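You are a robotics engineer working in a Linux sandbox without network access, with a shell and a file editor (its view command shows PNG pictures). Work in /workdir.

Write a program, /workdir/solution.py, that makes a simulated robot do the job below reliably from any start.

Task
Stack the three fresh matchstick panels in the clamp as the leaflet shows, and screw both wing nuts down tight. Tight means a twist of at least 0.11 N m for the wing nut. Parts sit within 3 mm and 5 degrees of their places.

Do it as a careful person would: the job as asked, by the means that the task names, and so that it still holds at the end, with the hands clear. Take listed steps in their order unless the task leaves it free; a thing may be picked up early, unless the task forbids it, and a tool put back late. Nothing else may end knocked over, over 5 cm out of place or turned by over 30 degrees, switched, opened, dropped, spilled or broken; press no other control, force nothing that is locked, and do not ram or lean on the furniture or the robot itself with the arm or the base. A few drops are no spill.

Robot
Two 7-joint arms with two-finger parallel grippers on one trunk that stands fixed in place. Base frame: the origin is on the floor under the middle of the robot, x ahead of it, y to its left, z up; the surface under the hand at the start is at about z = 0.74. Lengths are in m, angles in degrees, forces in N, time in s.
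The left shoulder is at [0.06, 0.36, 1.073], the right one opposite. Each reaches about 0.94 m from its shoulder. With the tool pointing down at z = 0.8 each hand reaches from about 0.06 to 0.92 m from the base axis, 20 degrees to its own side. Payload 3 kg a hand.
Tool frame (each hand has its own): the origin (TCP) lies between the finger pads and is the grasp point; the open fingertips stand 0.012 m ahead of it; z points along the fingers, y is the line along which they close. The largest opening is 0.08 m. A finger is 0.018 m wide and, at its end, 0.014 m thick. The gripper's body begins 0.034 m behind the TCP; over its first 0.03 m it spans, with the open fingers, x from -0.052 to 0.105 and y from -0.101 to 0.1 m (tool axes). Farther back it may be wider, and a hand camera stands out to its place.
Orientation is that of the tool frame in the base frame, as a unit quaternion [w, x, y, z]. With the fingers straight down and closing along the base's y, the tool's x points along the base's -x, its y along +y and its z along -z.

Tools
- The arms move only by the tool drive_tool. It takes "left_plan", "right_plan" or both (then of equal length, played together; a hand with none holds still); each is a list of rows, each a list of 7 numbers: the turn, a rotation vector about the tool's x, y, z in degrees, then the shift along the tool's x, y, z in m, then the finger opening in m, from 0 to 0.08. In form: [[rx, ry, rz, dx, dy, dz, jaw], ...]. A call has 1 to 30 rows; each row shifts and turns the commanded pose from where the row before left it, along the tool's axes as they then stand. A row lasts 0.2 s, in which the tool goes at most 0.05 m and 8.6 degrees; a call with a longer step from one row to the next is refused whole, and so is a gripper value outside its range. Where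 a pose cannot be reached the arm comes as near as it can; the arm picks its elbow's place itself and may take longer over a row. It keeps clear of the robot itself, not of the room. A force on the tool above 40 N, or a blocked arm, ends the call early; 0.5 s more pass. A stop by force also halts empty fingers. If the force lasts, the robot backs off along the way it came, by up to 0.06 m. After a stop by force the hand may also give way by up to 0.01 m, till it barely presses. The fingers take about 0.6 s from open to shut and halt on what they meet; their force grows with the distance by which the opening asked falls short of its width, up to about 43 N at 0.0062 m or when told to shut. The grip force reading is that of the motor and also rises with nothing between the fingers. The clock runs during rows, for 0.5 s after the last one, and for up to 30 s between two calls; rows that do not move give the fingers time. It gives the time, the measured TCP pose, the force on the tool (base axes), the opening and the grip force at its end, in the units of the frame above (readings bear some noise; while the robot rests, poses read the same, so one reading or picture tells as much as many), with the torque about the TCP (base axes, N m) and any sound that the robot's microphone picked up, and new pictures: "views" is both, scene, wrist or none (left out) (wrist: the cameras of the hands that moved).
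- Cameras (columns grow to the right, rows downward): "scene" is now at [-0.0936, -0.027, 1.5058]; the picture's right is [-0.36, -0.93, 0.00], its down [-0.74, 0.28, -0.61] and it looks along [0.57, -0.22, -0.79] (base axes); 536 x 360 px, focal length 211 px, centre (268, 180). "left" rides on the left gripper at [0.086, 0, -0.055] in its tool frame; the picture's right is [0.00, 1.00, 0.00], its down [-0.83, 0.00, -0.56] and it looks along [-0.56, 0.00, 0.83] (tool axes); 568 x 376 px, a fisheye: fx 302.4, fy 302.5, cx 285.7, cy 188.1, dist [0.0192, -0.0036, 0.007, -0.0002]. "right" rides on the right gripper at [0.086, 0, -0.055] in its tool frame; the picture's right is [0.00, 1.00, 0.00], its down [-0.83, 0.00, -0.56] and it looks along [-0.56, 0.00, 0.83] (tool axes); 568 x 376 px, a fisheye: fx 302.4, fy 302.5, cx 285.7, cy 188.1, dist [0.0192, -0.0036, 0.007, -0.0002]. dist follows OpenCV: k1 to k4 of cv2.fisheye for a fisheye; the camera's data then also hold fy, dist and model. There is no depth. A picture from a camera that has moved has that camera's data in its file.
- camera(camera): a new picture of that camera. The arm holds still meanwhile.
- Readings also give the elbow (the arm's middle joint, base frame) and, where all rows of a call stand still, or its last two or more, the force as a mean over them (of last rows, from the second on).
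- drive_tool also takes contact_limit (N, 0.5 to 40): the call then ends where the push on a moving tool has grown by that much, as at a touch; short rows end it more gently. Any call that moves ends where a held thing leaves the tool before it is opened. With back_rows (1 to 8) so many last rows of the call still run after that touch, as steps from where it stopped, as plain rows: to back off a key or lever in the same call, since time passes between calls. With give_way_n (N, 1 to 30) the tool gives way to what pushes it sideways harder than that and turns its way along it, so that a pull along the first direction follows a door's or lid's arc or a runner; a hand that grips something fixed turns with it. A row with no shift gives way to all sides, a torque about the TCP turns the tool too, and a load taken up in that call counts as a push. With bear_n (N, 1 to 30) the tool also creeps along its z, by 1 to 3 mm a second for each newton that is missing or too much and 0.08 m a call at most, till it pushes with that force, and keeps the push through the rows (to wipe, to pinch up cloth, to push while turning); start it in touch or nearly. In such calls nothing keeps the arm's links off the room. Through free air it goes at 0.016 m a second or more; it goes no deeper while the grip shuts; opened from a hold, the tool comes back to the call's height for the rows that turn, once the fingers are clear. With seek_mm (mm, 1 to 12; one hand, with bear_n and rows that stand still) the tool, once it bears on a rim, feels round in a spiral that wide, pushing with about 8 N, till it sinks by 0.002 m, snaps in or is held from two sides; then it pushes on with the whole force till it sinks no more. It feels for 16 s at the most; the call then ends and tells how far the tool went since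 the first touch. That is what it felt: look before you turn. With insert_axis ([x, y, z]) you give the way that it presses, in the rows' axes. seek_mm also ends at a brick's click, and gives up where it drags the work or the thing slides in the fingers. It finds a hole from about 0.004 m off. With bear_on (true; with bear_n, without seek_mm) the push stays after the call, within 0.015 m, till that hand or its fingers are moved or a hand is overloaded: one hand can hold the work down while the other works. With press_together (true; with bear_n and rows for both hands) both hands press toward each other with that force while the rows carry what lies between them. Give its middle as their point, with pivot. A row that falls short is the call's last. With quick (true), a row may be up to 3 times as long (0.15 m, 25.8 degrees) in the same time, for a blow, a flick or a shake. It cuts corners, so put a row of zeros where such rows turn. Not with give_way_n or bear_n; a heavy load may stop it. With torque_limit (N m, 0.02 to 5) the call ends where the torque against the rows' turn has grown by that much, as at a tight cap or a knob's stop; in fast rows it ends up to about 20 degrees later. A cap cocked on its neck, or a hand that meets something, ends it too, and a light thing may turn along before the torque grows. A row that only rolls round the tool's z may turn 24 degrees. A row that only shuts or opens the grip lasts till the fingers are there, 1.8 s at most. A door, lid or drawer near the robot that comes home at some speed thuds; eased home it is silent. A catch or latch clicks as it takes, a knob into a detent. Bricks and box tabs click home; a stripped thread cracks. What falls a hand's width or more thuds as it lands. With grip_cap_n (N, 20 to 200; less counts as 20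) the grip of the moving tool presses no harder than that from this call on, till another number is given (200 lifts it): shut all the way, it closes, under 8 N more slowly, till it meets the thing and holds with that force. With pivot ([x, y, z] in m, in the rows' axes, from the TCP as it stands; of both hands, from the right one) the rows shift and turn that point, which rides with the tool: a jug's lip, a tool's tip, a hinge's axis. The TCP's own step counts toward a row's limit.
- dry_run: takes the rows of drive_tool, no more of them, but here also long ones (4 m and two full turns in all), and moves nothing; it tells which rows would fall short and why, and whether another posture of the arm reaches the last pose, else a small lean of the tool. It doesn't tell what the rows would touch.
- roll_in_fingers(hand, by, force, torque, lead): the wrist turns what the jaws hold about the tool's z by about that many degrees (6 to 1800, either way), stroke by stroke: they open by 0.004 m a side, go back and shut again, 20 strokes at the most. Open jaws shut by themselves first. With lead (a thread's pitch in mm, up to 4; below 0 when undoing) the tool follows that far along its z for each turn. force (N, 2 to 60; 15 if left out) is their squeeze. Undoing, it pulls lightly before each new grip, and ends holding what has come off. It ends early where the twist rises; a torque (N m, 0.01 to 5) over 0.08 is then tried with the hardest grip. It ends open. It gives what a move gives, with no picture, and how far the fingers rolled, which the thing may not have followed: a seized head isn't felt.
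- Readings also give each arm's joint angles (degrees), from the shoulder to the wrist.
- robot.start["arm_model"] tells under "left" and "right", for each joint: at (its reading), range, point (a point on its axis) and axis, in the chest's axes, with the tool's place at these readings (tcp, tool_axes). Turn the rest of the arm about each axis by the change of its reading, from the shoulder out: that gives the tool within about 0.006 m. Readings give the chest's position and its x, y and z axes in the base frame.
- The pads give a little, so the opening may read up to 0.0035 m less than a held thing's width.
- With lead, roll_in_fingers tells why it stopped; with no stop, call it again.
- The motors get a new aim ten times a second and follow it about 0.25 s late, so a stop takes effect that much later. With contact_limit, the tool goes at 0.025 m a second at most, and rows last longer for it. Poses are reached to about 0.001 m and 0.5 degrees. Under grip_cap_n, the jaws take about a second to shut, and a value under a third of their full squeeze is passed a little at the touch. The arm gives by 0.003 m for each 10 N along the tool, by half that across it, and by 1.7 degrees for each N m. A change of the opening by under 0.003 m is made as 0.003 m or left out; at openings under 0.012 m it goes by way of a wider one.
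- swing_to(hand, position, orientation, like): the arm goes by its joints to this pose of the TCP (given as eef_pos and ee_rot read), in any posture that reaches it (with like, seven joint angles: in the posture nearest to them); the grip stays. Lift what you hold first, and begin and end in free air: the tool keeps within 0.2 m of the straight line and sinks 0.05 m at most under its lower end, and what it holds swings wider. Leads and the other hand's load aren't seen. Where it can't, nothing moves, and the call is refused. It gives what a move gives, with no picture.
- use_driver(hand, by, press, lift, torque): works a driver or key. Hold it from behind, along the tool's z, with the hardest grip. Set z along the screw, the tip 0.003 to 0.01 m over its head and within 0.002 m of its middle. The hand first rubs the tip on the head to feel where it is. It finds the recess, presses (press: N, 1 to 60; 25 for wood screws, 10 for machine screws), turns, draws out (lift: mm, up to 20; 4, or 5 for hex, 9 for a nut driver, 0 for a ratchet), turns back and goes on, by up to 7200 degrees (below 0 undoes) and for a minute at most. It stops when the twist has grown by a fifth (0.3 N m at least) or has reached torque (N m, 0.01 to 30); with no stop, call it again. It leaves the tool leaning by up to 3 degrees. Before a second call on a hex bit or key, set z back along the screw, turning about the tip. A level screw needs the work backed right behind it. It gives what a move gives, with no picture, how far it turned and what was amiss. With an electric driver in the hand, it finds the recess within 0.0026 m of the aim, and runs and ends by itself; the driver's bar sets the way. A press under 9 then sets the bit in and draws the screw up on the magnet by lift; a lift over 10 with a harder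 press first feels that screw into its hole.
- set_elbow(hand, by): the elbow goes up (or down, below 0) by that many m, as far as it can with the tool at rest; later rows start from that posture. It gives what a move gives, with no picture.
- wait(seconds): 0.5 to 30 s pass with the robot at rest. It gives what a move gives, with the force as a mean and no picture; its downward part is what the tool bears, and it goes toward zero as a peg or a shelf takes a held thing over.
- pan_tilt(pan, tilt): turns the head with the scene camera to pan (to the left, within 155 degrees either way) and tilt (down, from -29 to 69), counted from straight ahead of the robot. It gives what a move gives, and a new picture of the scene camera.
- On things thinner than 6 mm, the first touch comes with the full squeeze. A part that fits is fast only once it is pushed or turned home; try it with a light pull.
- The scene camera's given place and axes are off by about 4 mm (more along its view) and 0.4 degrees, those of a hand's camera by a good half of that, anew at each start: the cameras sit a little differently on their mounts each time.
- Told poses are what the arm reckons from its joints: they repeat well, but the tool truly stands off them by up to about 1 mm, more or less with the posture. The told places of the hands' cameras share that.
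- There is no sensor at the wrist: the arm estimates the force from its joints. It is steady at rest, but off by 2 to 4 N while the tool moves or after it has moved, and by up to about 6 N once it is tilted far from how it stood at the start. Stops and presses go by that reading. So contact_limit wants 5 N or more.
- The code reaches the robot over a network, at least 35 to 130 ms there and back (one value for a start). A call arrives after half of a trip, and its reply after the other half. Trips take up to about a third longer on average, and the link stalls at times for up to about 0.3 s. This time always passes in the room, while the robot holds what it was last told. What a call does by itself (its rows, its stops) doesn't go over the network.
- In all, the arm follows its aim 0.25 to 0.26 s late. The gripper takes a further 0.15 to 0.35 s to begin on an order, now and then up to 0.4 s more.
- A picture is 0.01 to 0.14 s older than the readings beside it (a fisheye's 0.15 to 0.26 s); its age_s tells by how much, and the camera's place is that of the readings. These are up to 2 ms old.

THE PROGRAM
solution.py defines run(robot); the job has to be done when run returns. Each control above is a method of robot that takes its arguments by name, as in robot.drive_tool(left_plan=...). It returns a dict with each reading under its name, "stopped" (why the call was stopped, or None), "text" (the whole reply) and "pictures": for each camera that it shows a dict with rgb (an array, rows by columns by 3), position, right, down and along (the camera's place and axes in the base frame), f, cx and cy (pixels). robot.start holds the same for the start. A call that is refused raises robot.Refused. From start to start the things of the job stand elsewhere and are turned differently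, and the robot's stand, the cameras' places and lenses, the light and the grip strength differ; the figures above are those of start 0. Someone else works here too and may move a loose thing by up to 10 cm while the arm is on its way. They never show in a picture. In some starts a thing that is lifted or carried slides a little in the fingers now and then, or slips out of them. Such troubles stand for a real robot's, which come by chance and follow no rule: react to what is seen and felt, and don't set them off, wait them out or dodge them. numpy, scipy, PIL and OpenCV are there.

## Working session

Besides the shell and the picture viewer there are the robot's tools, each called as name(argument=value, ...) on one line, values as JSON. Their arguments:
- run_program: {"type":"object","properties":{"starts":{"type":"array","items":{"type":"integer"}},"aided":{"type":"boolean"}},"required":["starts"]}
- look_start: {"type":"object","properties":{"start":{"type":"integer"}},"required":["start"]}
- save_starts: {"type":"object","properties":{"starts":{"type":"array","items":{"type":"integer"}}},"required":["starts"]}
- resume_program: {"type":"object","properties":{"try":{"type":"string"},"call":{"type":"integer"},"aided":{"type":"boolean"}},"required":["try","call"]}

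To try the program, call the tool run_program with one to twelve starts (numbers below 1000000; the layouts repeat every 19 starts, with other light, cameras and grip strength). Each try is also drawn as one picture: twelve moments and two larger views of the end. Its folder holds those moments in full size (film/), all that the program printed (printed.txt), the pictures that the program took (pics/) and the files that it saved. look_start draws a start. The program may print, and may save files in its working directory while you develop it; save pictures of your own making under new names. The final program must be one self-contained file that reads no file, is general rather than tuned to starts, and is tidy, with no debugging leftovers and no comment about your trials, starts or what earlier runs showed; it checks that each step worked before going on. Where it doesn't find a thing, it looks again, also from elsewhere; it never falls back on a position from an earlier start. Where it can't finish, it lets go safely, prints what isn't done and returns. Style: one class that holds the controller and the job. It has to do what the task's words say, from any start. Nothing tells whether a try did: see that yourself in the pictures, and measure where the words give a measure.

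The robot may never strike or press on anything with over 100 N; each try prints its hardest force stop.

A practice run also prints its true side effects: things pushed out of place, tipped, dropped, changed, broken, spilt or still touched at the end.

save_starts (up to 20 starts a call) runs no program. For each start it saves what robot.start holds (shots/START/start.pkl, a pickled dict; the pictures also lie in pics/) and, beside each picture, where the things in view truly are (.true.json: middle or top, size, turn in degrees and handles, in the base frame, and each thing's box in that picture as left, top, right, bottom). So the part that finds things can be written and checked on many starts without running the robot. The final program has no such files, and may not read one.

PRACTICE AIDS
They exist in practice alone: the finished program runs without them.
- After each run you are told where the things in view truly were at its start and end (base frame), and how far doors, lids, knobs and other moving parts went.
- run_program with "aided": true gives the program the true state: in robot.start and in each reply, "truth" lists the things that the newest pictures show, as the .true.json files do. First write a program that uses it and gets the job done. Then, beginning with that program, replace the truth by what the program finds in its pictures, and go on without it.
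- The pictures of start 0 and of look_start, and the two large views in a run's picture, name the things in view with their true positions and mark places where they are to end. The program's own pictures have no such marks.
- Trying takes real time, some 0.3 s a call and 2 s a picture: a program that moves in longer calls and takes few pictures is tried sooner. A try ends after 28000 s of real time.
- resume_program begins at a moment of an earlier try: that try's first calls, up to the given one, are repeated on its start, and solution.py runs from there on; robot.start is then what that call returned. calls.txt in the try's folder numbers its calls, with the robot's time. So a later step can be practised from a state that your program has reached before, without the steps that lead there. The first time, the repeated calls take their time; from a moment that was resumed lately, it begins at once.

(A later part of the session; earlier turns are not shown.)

run_program(starts=[0,2,5,8], aided=true)

```text
start 0: the program ran to its end; ended at 2644 s after 1067 calls; force stops 0; side effects: none; picture: runs/034_start0/film.png
truly, at the start (base frame, m): fresh panel middle [0.614, 0.065, 0.766], turned -90.0 degrees; caul middle [0.534, -0.41, 0.767], turned -90.0 degrees; fresh panel middle [0.524, 0.065, 0.766], turned -90.0 degrees; caul middle [0.444, -0.41, 0.767], turned -90.0 degrees; fresh panel middle [0.434, 0.065, 0.766], turned -90.0 degrees; clamp beam middle [0.609, -0.5, 0.761], turned -89.0 degrees; collar middle [0.636, -0.229, 0.757], turned 120.0 degrees; collar middle [0.706, -0.312, 0.745], turned 169.0 degrees; wing nut middle [0.345, -0.172, 0.748], turned 90.0 degrees; wing nut middle [0.378, -0.234, 0.762], turned 47.0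 degrees; clamp bed middle [0.539, -0.17, 0.803], turned -90.0 degrees; clamp kit board middle [0.524, -0.17, 0.751], turned -90.0 degrees; clamp kit leaflet middle [0.834, -0.187, 0.873], turned -84.0 degrees
truly, at the end (base frame, m): fresh panel middle [0.538, -0.17, 0.791], turned -90.0 degrees; caul middle [0.539, -0.17, 0.8], turned -90.0 degrees; fresh panel middle [0.539, -0.169, 0.774], turned -90.0 degrees; caul middle [0.539, -0.171, 0.782], turned -90.0 degrees; fresh panel middle [0.635, -0.146, 0.756], turned -71.0 degrees; clamp beam middle [0.609, -0.5, 0.761], turned -89.0 degrees; collar middle [0.651, -0.261, 0.757], turned 133.0 degrees; collar middle [0.706, -0.312, 0.745], turned 169.0 degrees; wing nut middle [0.4, -0.044, 0.762], turned -127.0 degrees; wing nut middle [0.378, -0.234, 0.762], turned 47.0 degrees; rubbing cork middle [0.369, -0.732, 0.771], turned -90.0 degrees; burnisher middle [0.439, -0.732, 0.779], turned -90.0 degrees; stain bottle middle [0.514, -0.732, 0.778], turned -90.0 degrees; oil bottle middle [0.447, -0.812, 0.775], turned -90.0 degrees; wax tin middle [0.369, -0.812, 0.76], turned -90.0 degrees; wax brush middle [0.519, -0.812, 0.785], turned -90.0 degrees
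Setback: the panel sits badly in the fingers.
Setback: dropped on purpose.
Setback: dropped on purpose.
Setback: there was no room to grip the panel.
Setback: dropped on purpose.
Setback: the collar isn't where it was.
Setback: there was no room to grip the nut.
Setback: there was no room to grip the caul.
Setback: there was no room to grip the nut.
Setback: there was no room to grip the panel.
Setback: there was no room to grip the panel.
Setback: there was no room to grip the panel.
Setback: there was no room to grip the panel.
Setback: there was no room to grip the panel.
Setback: there was no room to grip the panel.
Setback: there was no room to grip the panel.
Setback: there was no room to grip the panel.
Setback: there was no room to grip the panel.
Setback: there was no room to grip the panel.
Stopped: too many setbacks. Not done: putting on a panel, putting on a beam, putting on a collar, putting on a collar, putting on a nut, putting on a nut.
calls 1067 pics 316 real 2099

start 2: the program ran to its end; ended at 2035 s after 823 calls; force stops 0; side effects: none; picture: runs/034_start2/film.png
truly, at the start (base frame, m): fresh panel middle [0.664, 0.165, 0.766], turned -90.0 degrees; caul middle [0.584, -0.31, 0.767], turned -90.0 degrees; fresh panel middle [0.574, 0.165, 0.766], turned -90.0 degrees; caul middle [0.494, -0.31, 0.767], turned -90.0 degrees; fresh panel middle [0.484, 0.165, 0.766], turned -90.0 degrees; clamp beam middle [0.66, -0.303, 0.761], turned -80.0 degrees; collar middle [0.645, 0.263, 0.757], turned -14.0 degrees; collar middle [0.687, 0.053, 0.757], turned -180.0 degrees; wing nut middle [0.439, 0.131, 0.762], turned -94.0 degrees; wing nut middle [0.675, -0.098, 0.762], turned -151.0 degrees; clamp bed middle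 [0.589, -0.07, 0.803], turned -90.0 degrees; clamp kit board middle [0.574, -0.07, 0.751], turned -90.0 degrees; clamp kit leaflet middle [0.874, -0.053, 0.873], turned -98.0 degrees
truly, at the end (base frame, m): fresh panel middle [0.589, -0.068, 0.791], turned 90.0 degrees; caul middle [0.588, -0.069, 0.782], turned 90.0 degrees; fresh panel middle [0.588, -0.07, 0.774], turned -90.0 degrees; caul middle [0.678, -0.111, 0.757], turned -109.0 degrees; fresh panel middle [0.469, -0.008, 0.756], turned -90.0 degrees; clamp beam middle [0.66, -0.303, 0.761], turned -80.0 degrees; collar middle [0.645, 0.263, 0.757], turned -14.0 degrees; collar middle [0.687, 0.053, 0.757], turned -180.0 degrees; wing nut middle [0.439, 0.131, 0.762], turned -94.0 degrees; wing nut middle [0.594, -0.31, 0.762], turned -121.0 degrees; rubbing cork middle [0.419, -0.632, 0.771], turned -90.0 degrees; burnisher middle [0.489, -0.632, 0.779], turned -90.0 degrees; wax tin middle [0.419, -0.712, 0.76], turned -90.0 degrees; oil bottle middle [0.497, -0.712, 0.775], turned -90.0 degrees; stain bottle middle [0.564, -0.632, 0.778], turned -90.0 degrees; wax brush middle [0.569, -0.712, 0.785], turned -90.0 degrees
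Setback: dropped on purpose.
Setback: dropped on purpose.
Setback: the panel has moved.
Setback: dropped on purpose.
Setback: the panel slipped in the fingers.
Setback: dropped on purpose.
Setback: there was no room to grip the caul.
Setback: there was no room to grip the caul.
Setback: there was no room to grip the caul.
Setback: there was no room to grip the caul.
Setback: there was no room to grip the caul.
Setback: there was no room to grip the caul.
Setback: there was no room to grip the caul.
Setback: there was no room to grip the caul.
Setback: there was no room to grip the caul.
Stopped: too many setbacks. Not done: putting on a caul, putting on a panel, putting on a beam, putting on a collar, putting on a collar, putting on a nut, putting on a nut.
calls 823 pics 272 real 1727

start 5: the program ran to its end; ended at 1110 s after 433 calls; force stops 0; side effects: none; picture: runs/034_start5/film.png
truly, at the start (base frame, m): fresh panel middle [0.564, 0.165, 0.766], turned -90.0 degrees; caul middle [0.484, -0.31, 0.767], turned -90.0 degrees; fresh panel middle [0.474, 0.165, 0.766], turned -90.0 degrees; caul middle [0.394, -0.31, 0.767], turned -90.0 degrees; fresh panel middle [0.384, 0.165, 0.766], turned -90.0 degrees; clamp beam middle [0.567, -0.396, 0.761], turned -75.0 degrees; collar middle [0.577, 0.053, 0.757], turned 157.0 degrees; collar middle [0.367, -0.017, 0.757], turned 69.0 degrees; wing nut middle [0.329, 0.105, 0.762], turned 60.0 degrees; wing nut middle [0.347, -0.103, 0.762], turned 107.0 degrees; clamp kit leaflet middle [0.789, -0.06, 0.873], turned -103.0 degrees; clamp bed middle [0.489, -0.07, 0.803], turned -90.0 degrees; clamp kit board middle [0.474, -0.07, 0.751], turned -90.0 degrees
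truly, at the end (base frame, m): fresh panel middle [0.488, -0.07, 0.774], turned -90.0 degrees; caul middle [0.658, -0.005, 0.745], turned -87.0 degrees; fresh panel middle [0.474, 0.165, 0.766], turned -90.0 degrees; caul middle [0.394, -0.31, 0.767], turned -90.0 degrees; fresh panel middle [0.588, -0.036, 0.756], turned -103.0 degrees; clamp beam middle [0.567, -0.396, 0.761], turned -75.0 degrees; collar middle [0.577, 0.053, 0.757], turned 157.0 degrees; collar middle [0.367, -0.017, 0.757], turned 69.0 degrees; wing nut middle [0.329, 0.105, 0.762], turned 60.0 degrees; wing nut middle [0.347, -0.103, 0.762], turned 107.0 degrees; burnisher middle [0.389, -0.632, 0.779], turned -90.0 degrees; rubbing cork middle [0.319, -0.632, 0.771], turned -90.0 degrees; stain bottle middle [0.464, -0.632, 0.778], turned -90.0 degrees; wax brush middle [0.469, -0.712, 0.785], turned -90.0 degrees; oil bottle middle [0.397, -0.712, 0.775], turned -90.0 degrees; wax tin middle [0.319, -0.712, 0.76], turned -90.0 degrees
Setback: dropped on purpose.
Setback: dropped on purpose.
Setback: the fingers missed the caul.
Setback: there was no room to grip the caul.
Setback: there was no room to grip the caul.
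Setback: the caul isn't where it was.
Setback: there was no room to grip the caul.
Setback: there was no room to grip the caul.
Setback: there was no room to grip the caul.
Setback: there was no room to grip the caul.
Setback: there was no room to grip the caul.
Stopped: too many setbacks. Not done: putting on a caul, putting on a panel, putting on a caul, putting on a panel, putting on a beam, putting on a collar, putting on a collar, putting on a nut, putting on a nut.
calls 433 pics 156 real 936

start 8: the program ran to its end; ended at 1812 s after 744 calls; force stops 0; side effects: none; picture: runs/034_start8/film.png
truly, at the start (base frame, m): fresh panel middle [0.564, 0.165, 0.766], turned -90.0 degrees; caul middle [0.484, -0.31, 0.767], turned -90.0 degrees; fresh panel middle [0.474, 0.165, 0.766], turned -90.0 degrees; caul middle [0.394, -0.31, 0.767], turned -90.0 degrees; fresh panel middle [0.384, 0.165, 0.766], turned -90.0 degrees; clamp beam middle [0.574, -0.31, 0.761], turned -90.0 degrees; collar middle [0.328, -0.12, 0.757], turned 154.0 degrees; collar middle [0.613, 0.015, 0.757], turned -95.0 degrees; wing nut middle [0.387, -0.035, 0.762], turned 132.0 degrees; wing nut middle [0.435, 0.059, 0.762], turned 121.0 degrees; clamp kit leaflet middle [0.779, -0.101, 0.873], turned -84.0 degrees; clamp bed middle [0.489, -0.07, 0.803], turned -90.0 degrees; clamp kit board middle [0.474, -0.07, 0.751], turned -90.0 degrees
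truly, at the end (base frame, m): fresh panel middle [0.49, -0.068, 0.791], turned 90.0 degrees; caul middle [0.489, -0.07, 0.782], turned -90.0 degrees; fresh panel middle [0.489, -0.069, 0.774], turned -90.0 degrees; caul middle [0.489, -0.07, 0.8], turned -90.0 degrees; fresh panel middle [0.489, -0.07, 0.809], turned -90.0 degrees; clamp beam middle [0.261, -0.082, 0.751], turned -139.0 degrees; collar middle [0.313, -0.104, 0.745], turned 155.0 degrees; collar middle [0.613, 0.015, 0.757], turned -95.0 degrees; wing nut middle [0.382, -0.033, 0.762], turned 112.0 degrees; wing nut middle [0.435, 0.059, 0.762], turned 121.0 degrees; burnisher middle [0.389, -0.632, 0.779], turned -90.0 degrees; rubbing cork middle [0.319, -0.632, 0.771], turned -90.0 degrees; stain bottle middle [0.464, -0.632, 0.778], turned -90.0 degrees; wax brush middle [0.469, -0.712, 0.785], turned -90.0 degrees; oil bottle middle [0.397, -0.712, 0.775], turned -90.0 degrees; wax tin middle [0.319, -0.712, 0.76], turned -90.0 degrees
Setback: dropped on purpose.
Setback: dropped on purpose.
Setback: dropped on purpose.
Setback: the panel isn't where it was.
Setback: dropped on purpose.
Setback: dropped on purpose.
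Setback: dropped on purpose.
Setback: no beam was found.
Setback: no beam was found.
Setback: no beam was found.
Setback: no beam was found.
Setback: no beam was found.
Setback: no beam was found.
Setback: no beam was found.
Setback: no beam was found.
Stopped: too many setbacks. Not done: putting on a beam, putting on a collar, putting on a collar, putting on a nut, putting on a nut.
calls 744 pics 245 real 1536
```

```bash
cd /workdir/runs && cat > ../dev/sn.sh <<'EOF'
#!/bin/bash
# the notes on drops and recovery
for d in "$@"; do echo "## $d"; grep -E "DROP|LANDED|FAIL|shove|claimed|put down|grip|examined|==|short|level False" $d/notes.txt | sed -E 's/ at bed frame//; s/ real [0-9]+//; s/putting on a //; s/ +/ /g; s/truetilt/tt/' | cut -c1-150; done
EOF
chmod +x ../dev/sn.sh; ../dev/sn.sh 034_start0 | head -90
```

```text
## 034_start0
[0] == panel t 0.0
[40] examined r nut (345 -172 748) y-91.6 t125 err [-0.3 -0.5 -0.3] y-1.6 tt 125 score 0.73
[41] grip r cost 14.3 w40 open62 pitch125 lean0 twist-80 z752.5
[52] put down nut (404 -169 762) y30.3 t0 err [-7.1 11.7 2.5] y-7.7 tt 125
[58] examined l panel (613 65 766) y-89.7 t0 err [-1.4 0.4 -0.2] y0.3 tt 0 score 0.80
[59] grip l cost 0.5 w42 open64 pitch0 lean0 twist-17 z775.5
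[70] FAIL the panel sits badly in the fingers share 0.83
[74] sink short 7.8 at 778.8
[76] put down panel (613 66 766) y-89.9 t0 err [-1. -1.4 -0.2] y-0.9 tt 0
[109] examined r nut (411 -180 760) y38.1 t126 err [-0. 1.3 0. ] y0.1 tt 125 score 0.89
[110] grip r cost 18.1 w40 open62 pitch126 lean1 twist57 z768.0
[121] put down nut (404 -89 762) y30.1 t0 err [-7.3 11.7 2.5] y3.1 tt 125
[127] examined l panel (523 65 766) y-89.8 t0 err [-0.8 0.1 -0.2] y0.2 tt 0 score 0.88
[128] grip l cost 0.5 w42 open64 pitch0 lean0 twist-13 z775.5
[145] == caul t 323.4
[152] examined r caul (444 -409 767) y90.1 t0 err [0.2 0.8 0. ] y0.1 tt 0 score 0.84
[153] grip r cost 0.0 w42 open64 pitch0 lean0 twist54 z775.5
[168] DROP caul [-0.1 -0.4 32. ]
[198] LANDED caul ['[2, -1, 12] t0 y-90.0 e1']
[198] claimed caul (540 -169 782) y-90.4 t0 err [1. 1.6 0.4] y-0.4 tt 0
[202] examined r nut (411 -101 760) y26.6 t125 err [-0.5 0.3 -0.1] y-0.4 tt 125 score 0.81
[203] grip r cost 14.5 w40 open62 pitch125 lean2 twist36 z765.9
[215] put down nut (404 -89 762) y29.6 t0 err [-7.3 11.7 2.5] y3.6 tt 125
[221] examined l panel (433 65 766) y-90.0 t0 err [-1. 0.3 -0.2] y0.0 tt 0 score 0.74
[222] grip l cost 0.0 w42 open64 pitch0 lean0 twist-8 z775.5
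[233] DROP panel [-29.2 13.9 125. ]
[261] LANDED panel ['[-24, 102, -14] t0 y-75.0 e0']
[265] examined r nut (410 -100 760) y25.8 t125 err [-0.8 0.5 -0.1] y-0.2 tt 125 score 0.85
[266] grip r cost 14.3 w40 open62 pitch125 lean1 twist35 z765.0
[278] put down nut (404 -89 762) y-0.4 t0 err [-1.3 13.7 2.5] y-5.4 tt 125
[283] examined r panel (642 -145 756) y-74.6 t0 err [-0.1 0.8 -0.2] y0.4 tt 0 score 0.83
[283] shove panel (642 -145 756) y-74.6 t0 err [-0.1 0.8 -0.2] y0.4 tt 0
[291] shoved [('left', array([628.2, -94.3, 767.3]))]
[317] LANDED panel ['[7, 110, -14] t0 y-74.0 e0']
[321] examined r nut (404 -103 760) y4.8 t125 err [-0.6 0.3 -0.4] y-0.2 tt 125 score 0.91
[322] grip r cost 19.3 w40 open62 pitch125 lean1 twist13 z764.8
[334] put down nut (404 -129 762) y59.6 t0 err [-9.2 5.7 2.5] y-2.4 tt 125
[341] examined l panel (612 67 766) y-89.1 t0 err [-1.6 0.4 -0.2] y-0.1 tt 0 score 0.84
[342] grip l cost 0.5 w42 open64 pitch0 lean0 twist-17 z775.5
[357] sink short 37.7 at 834.4
[367] sink short 6.3 at 802.6
[374] sink short 6.7 at 803.0
[378] sink short 6.2 at 802.5
[387] sink short 6.3 at 802.6
[390] sink short 6.2 at 802.5
[401] == caul t 890.6
[408] examined r caul (535 -409 767) y90.1 t0 err [0.6 1. 0. ] y0.1 tt 0 score 0.88
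[409] grip r cost 0.8 w42 open64 pitch0 lean0 twist-132 z775.5
[421] DROP caul [ 17.4 69.6 125.8]
[451] LANDED caul ['[13, 79, -4] t18 y90.0 e1']
[455] examined r nut (413 -134 760) y-116.4 t126 err [-0.3 0.6 0. ] y1.6 tt 125 score 0.78
[456] grip r cost 14.4 w40 open62 pitch126 lean0 twist77 z764.5
[469] put down nut (404 -129 762) y-149.6 t0 err [-7.2 12.7 2.5] y4.4 tt 125
[474] FAIL the collar isn't where it was share 0.21
[502] LANDED caul ['[13, 79, -4] t18 y90.0 e1']
[506] examined r nut (411 -141 760) y26.1 t125 err [-0.5 0.7 -0.3] y0.1 tt 125 score 0.87
[506] shove nut (411 -141 760) y26.1 t125 err [-0.5 0.7 -0.3] y0.1 tt 125
[515] shoved [('left', array([ 411.1, -142.5, 772.1]))]
[541] LANDED caul ['[13, 79, -4] t18 y90.0 e0']
[545] examined r caul (617 -181 766) y90.2 t18 err [0.1 0.5 0.1] y0.2 tt 18 score 0.22
[545] shove caul (617 -181 766) y90.2 t18 err [0.1 0.5 0.1] y0.2 tt 18
[555] shoved [('left', array([ 616.1, -161.4, 781.3]))]
[581] LANDED caul ['[91, 79, -9] t5 y90.0 e3']
[585] examined r caul (618 -260 762) y-89.5 t3 err [-0.2 0.4 1.1] y0.5 tt 5 score 0.53
[586] grip r cost 7.9 w42 open52 pitch1 lean10 twist38 z771.3
[597] put down caul (535 -409 767) y-89.6 t0 err [-1.3 -1.1 0. ] y1.4 tt 0
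[624] LANDED caul []
[628] examined r nut (408 -120 761) y14.6 t89 err [-0.6 1. 1. ] y0.6 tt 90 score 0.87
[628] shove nut (408 -120 761) y14.6 t89 err [-0.6 1. 1. ] y0.6 tt 90
[637] shoved [('left', array([408.5, -93.6, 775.8]))]
[663] LANDED caul []
[667] examined r nut (413 -71 761) y0.8 t90 err [-0.8 0.3 1. ] y0.8 tt 90 score 0.91
[668] grip r cost 11.7 w40 open62 pitch90 lean0 twist7 z764.5
[680] put down nut (404 -49 762) y30.4 t0 err [ 3.6 -5.3 0.5] y-22.6 tt 0
[685] examined r caul (536 -407 767) y89.0 t0 err [0.1 0.6 0. ] y-0.0 tt 0 score 0.86
[686] grip r cost 0.8 w42 open64 pitch0 lean0 twist-133 z775.5
[710] == panel t 1662.2
[715] examined r panel (653 -176 756) y-72.7 t0 err [ 0. 2. -0.2] y0.3 tt 0 score 0.76
[715] shove panel (653 -176 756) y-72.7 t0 err [ 0. 2. -0.2] y0.3 tt 0
[721] shoved [('right', array([ 668.2, -226.9, 766.8]))]
[749] LANDED caul []
[753] examined r panel (643 -146 756) y-72.6 t0 err [ 0.7 0.6 -0.2] y0.4 tt 0 score 0.82
[753] shove panel (643 -146 756) y-72.6 t0 err [ 0.7 0.6 -0.2] y0.4 tt 0
[761] shoved [('left', array([659.3, -99.4, 766.1]))]
[787] LANDED caul []
[791] examined r panel (637 -151 756) y-69.9 t0 err [ 0.2 1.1 -0.2] y0.1 tt 0 score 0.74
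[791] shove panel (637 -151 756) y-69.9 t0 err [ 0.2 1.1 -0.2] y0.1 tt 0
[799] shoved [('left', array([624.6, -99.4, 767.1]))]
[825] LANDED caul []
```

```bash
cd /workdir && wc -l src/*.py && cat src/00_head.py src/10_geom.py
```

```text
   79 src/00_head.py
  144 src/10_geom.py
  187 src/20_vision.py
  294 src/30_find.py
  174 src/40_move.py
  157 src/50_world.py
  215 src/60_grip.py
  247 src/70_job.py
 1497 total
"""Stack three matchstick panels in the clamp and screw both wing nuts down.

The leaflet's order is panel, caul, panel, caul, panel, beam, two collars, two wing nuts.
Things are found by colour and shape in the pictures of the hand cameras, and measured by
fitting their edges. Grips and ways are planned on a height map of all that was found.
Poses are 4 x 4 matrices, lengths are in m and angles in degrees. A step that fails raises
InterruptedError and is tried again; RuntimeError ends the job.
"""
import itertools
from types import SimpleNamespace

import cv2
import numpy as np
from scipy.spatial import ConvexHull
from scipy.spatial.transform import Rotation

# The robot. With DOWN, the fingers point down and the hand camera is on the robot's side of them.
SIDE = {"left": 1, "right": -1}
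OTHER = {"left": "right", "right": "left"}
SHOULDER = {"left": np.array([0.06, 0.36, 1.073]), "right": np.array([0.06, -0.36, 1.073])}
PARK = {"left": (0.38, 0.58, 1.06), "right": (0.38, -0.58, 1.06)}
PARK_JOINTS = [-35, -30, 0, 149, 0, 60, -45]
DOWN = np.diag([-1.0, 1.0, -1.0, 1.0])
TIP = 0.012
EMPTY = 0.003
TWIST_RANGE = 134

# Levels of the table, the green board on it, the rests under the slabs, the clamp's bed and its beam.
TABLE = 0.740
MAT = TABLE + 0.012
RISER = MAT + 0.010
BED = MAT + 0.018
BEAM_TOP = BED + 0.0605
MAT_COLOUR = np.array([0.875, 1.0, 0.745], np.float32)

# The kit. A part's origin is its middle, that of the bed or the board the middle of its top.
SIZE = {"panel": (0.133, 0.042, 0.0075), "caul": (0.176, 0.042, 0.010), "beam": (0.176, 0.042, 0.018),
        "collar": (0.022, 0.022, 0.011), "nut": (0.040, 0.018, 0.021), "bed": (0.190, 0.096, 0.018)}
COLOUR = {"panel": "wood", "caul": "white", "beam": "teal", "collar": "black", "nut": "brass", "bed": "wood"}
SLABS = ("panel", "caul", "beam")
ROUND = ("collar", "nut")
BOARD = (0.84, 0.30)
LEAFLET = (0.193, 0.42, 0.265)
STUD_X, STUD_TOP, HOLE, LEAD = 0.072, 0.084, 0.0048, 0.00125
WING = ((7, 2.5), (13, 4), (20, 15), (19.3, 19.5), (17, 21), (12.5, 21), (7, 11))
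ORDER = ("panel", "caul", "panel", "caul", "panel", "beam", "collar", "collar", "nut", "nut")

# The twist that the nuts are given, in N m: well over the 0.11 asked, since its reading is noisy.
# The fingers slip round a seated nut's hub by WING_PLAY before they meet its wings.
TIGHT = 0.4
WING_PLAY = 40

# The squeeze on round parts and on slabs, in N. The light one also limits the twist on a nut.
GRIP = (20, 35)

# The share of a hand camera's picture that lies above the fingers.
FINGER_ROW = 0.7

# Cell sizes of the colour charts and of the height map, and the map's corner and size.
CELL = 0.003
MAP_CELL, MAP_CORNER, MAP_SHAPE = 0.002, np.array([0.0, -0.9]), (550, 850)


class ClampJob:
    """The controller of both arms, what it knows of the table, and the job."""

    def __init__(self, robot):
        self.robot, self.state = robot, robot.start
        self.models = self.kit_models()
        self.lies = {kind: self.ways_to_lie(kind) for kind in ROUND}
        self.body, self.finger = self.hand_shape()
        self.mount = {hand: np.eye(4) for hand in SIDE}
        self.gain = {hand: np.full(3, 1 / 110, np.float32) for hand in SIDE}
        self.jaw = {hand: 0.08 for hand in SIDE}
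        self.chance = np.random.default_rng(0)
        self.board = self.leaflet = self.bed = self.held = None
        self.scenery, self.loose, self.stack, self.slack = [], [], [], []
        self.surveys = self.setbacks = 0

    # ---------------------------------------------------------------- geometry

    @staticmethod
    def pose(at=(0, 0, 0), x=0.0, y=0.0, z=0.0):
        """The pose at a place, turned about x, then y, then z."""
        pose = np.eye(4)
        pose[:3, :3] = Rotation.from_euler("xyz", [x, y, z], degrees=True).as_matrix()
        pose[:3, 3] = at
        return pose

    @staticmethod
    def moved(pose, shift=(0, 0, 0), turn=(0, 0, 0)):
        """A pose shifted, and turned about its own origin by a rotation vector, in the outer axes."""
        out = pose.copy()
        out[:3, :3] = cv2.Rodrigues(np.radians(np.array(turn, float)))[0] @ pose[:3, :3]
        out[:3, 3] += shift
        return out

    @staticmethod
    def gap(start, end):
        """The shift and the turn that take one pose to another."""
        return end[:3, 3] - start[:3, 3], np.degrees(Rotation.from_matrix(end[:3, :3] @ start[:3, :3].T).as_rotvec())

    @staticmethod
    def apply(pose, points):
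        return np.asarray(points) @ pose[:3, :3].T + pose[:3, 3]

    @staticmethod
    def yaw(pose):
        return np.degrees(np.arctan2(pose[1, 0], pose[0, 0]))

    @staticmethod
    def tilt(pose):
        return np.degrees(np.arccos(np.clip(pose[2, 2], -1, 1)))

    @staticmethod
    def box(x, y, z):
        return np.array(list(itertools.product(x, y, z)), float)

    @staticmethod
    def rod(radius, z, at=(0, 0), sides=24):
        turns = np.arange(sides) * 2 * np.pi / sides
        return np.array([(at[0] + radius * np.cos(a), at[1] + radius * np.sin(a), h) for a in turns for h in z])

    @staticmethod
    def planes(corners):
        """The faces of a convex solid: a point p is inside where all n.p + d are below zero."""
        return np.unique(ConvexHull(corners).equations.round(7), axis=0)

    @staticmethod
    def skin(corners, spacing=0.005):
        """Points all over the faces of a convex solid."""
        points = [corners]
        for a, b, c in corners[ConvexHull(corners).simplices]:
            count = int(np.linalg.norm([b - a, c - a, c - b], axis=1).max() / spacing) + 1
            steps = np.array([(i, j) for i in range(count + 1) for j in range(count + 1 - i)]) / count
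            points.append(a + steps @ (b - a, c - a))
        points = np.vstack(points)
        return points[np.unique((points / spacing).round(), axis=0, return_index=True)[1]]

    @staticmethod
    def thing(kind, pose, askew=False):
        """A thing on the table. A slab is askew if it leans on something or stands on its edge."""
        return SimpleNamespace(kind=kind, pose=pose, askew=askew)

    def model(self, solids, holes=(), spacing=0.003):
        """A union of convex solids, given as (corners, colour), with points along its edges.

        Each edge point has its direction and the normals of the two faces that meet there.
        Solids without a colour only stand in the way. A hole is (x, z of its rim, radius).
        """
        edges = []
        for corners, colour in solids:
            hull = ConvexHull(corners)
            for face, others in enumerate(hull.neighbors if colour else []):
                for k, other in enumerate(others):
                    normals = hull.equations[[face, other], :3]
                    if other > face and normals[0] @ normals[1] < 0.999:
                        a, b = corners[np.delete(hull.simplices[face], k)]
                        length = np.linalg.norm(b - a)
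                        count = int(np.ceil(length / spacing))
                        edges += [(a + (b - a) * (i + 0.5) / count, (b - a) / length, *normals, colour, False)
                                  for i in range(count)]
        for x, z, radius in holes:
            for c, s, _ in self.rod(1, [0], sides=20):
                edges.append(((x + radius * c, radius * s, z), (-s, c, 0), (0, 0, np.sign(z)), (-c, -s, 0),
                              solids[0][1], True))
        points, along, first, second, colours, rim = (np.array(column) for column in zip(*edges))
        return SimpleNamespace(points=points, along=along, first=first, second=second, colours=colours, rim=rim,
                               solids=[corners for corners, _ in solids],
                               planes=[self.planes(corners) for corners, _ in solids])

    def kit_models(self):
        """The shapes of the parts, of the bed with its studs, guide pins and cleats, and of the scenery."""
        models = {}
        for kind in SLABS:
            x, y, z = np.array(SIZE[kind]) / 2
            holes = [] if kind == "panel" else [(a, b, HOLE) for a in (-STUD_X, STUD_X) for b in (-z, z)]
            models[kind] = self.model([(self.box((-x, x), (-y, y), (-z, z)), COLOUR[kind])], holes)
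        radius, _, z = np.array(SIZE["collar"]) / 2
        models["collar"] = self.model([(self.rod(radius, (-z, z), sides=40), "black")],
                                      [(0, -z, HOLE), (0, z, HOLE)], 0.0015)
        z = SIZE["nut"][2] / 2
        wings = [np.array([(side * a / 1000, y, b / 1000 - z) for a, b in WING for y in (-0.0019, 0.0019)])
                 for side in (-1, 1)]
        models["nut"] = self.model([(solid, "brass") for solid in [self.rod(0.009, (-z, 0.011 - z), sides=32)] + wings],
                                   [(0, -z, 0.0042), (0, 0.011 - z, 0.0042)], 0.0015)
        for kind, model in models.items():
            model.cover = self.planes(self.box(*[(-half, half) for half in np.array(SIZE[kind]) / 2]))

        x, y, z = np.array(SIZE["bed"]) / (2, 2, 1)
        solids = [(self.box((-x, x), (-y, y), (-z, 0)), "wood")]
        for side in (-1, 1):
            solids += [(self.rod(0.0041, (0, STUD_TOP - 0.0005), (side * STUD_X, 0)), "steel"),
                       (self.box((-0.0665, 0.0665), (side * 0.049, side * 0.057), (-z, -0.008)), None),
                       (self.box((side * 0.096, side * 0.104), (-0.0335, 0.0335), (-z, -0.008)), None)]
            solids += [(self.rod(0.0036, (0, 0.052), (side * 0.0475, b), 8), None) for b in (-0.026, 0.026)]
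        models["bed"] = self.model(solids)
        models["bed"].cover = models["bed"].planes[0]

        x, y = np.array(BOARD) / 2
        models["board"] = self.model([(self.box((-x, x), (-y, y), (TABLE - MAT, 0)), "mat")], spacing=0.01)
        models["table"] = SimpleNamespace(solids=[self.box((-x - 0.09, x + 0.09), (-0.6, 0.6), [TABLE - MAT])])
        models["risers"] = SimpleNamespace(solids=[self.box((a - 0.005, a + 0.005), (-0.017, 0.017), [0])
                                                   for a in (-0.045, 0.045)])
        depth, width, height = np.array(LEAFLET) + (0.006, 0.04, 0.005)
        steps = [self.box((k * depth / 2 - 0.003, depth - k * depth / 2), (-width / 2, width / 2), [k * height])
                 for k in np.linspace(0, 0.99, 34)]
        models["leaflet"] = SimpleNamespace(solids=[step + (0, 0, 0.008) for step in steps],
                                            cover=self.planes(np.vstack([steps[0], steps[-1]])))
        return models

    def hand_shape(self):
        """Points on a gripper's body, camera and wrist with a little room round them, and on its +y finger."""
        stalk = np.vstack([self.box((x - 0.005, x + 0.005), (-0.006, 0.006), (z - 0.005, z + 0.005))
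                           for x, z in ((0.03, -0.096), (0.085, -0.071))])
        solids = [self.box((-0.022, 0.034), (-0.103, 0.103), (-0.1, -0.032)),
                  self.box((-0.054, -0.02), (-0.018, 0.018), (-0.09, -0.043)),
                  self.box((0.076, 0.114), (-0.015, 0.015), (-0.088, -0.047)), stalk]
        body = [self.skin(solid, 0.007) for solid in solids] + [self.skin(self.rod(0.09, (-0.25, -0.115)), 0.02)]
        finger = np.vstack([self.box((-0.009, 0.009), (0, 0.014), (-0.008, TIP)),
                            self.box((-0.011, 0.011), (0, 0.03), [-0.034])])
        return np.vstack(body), self.skin(finger, 0.004)
```

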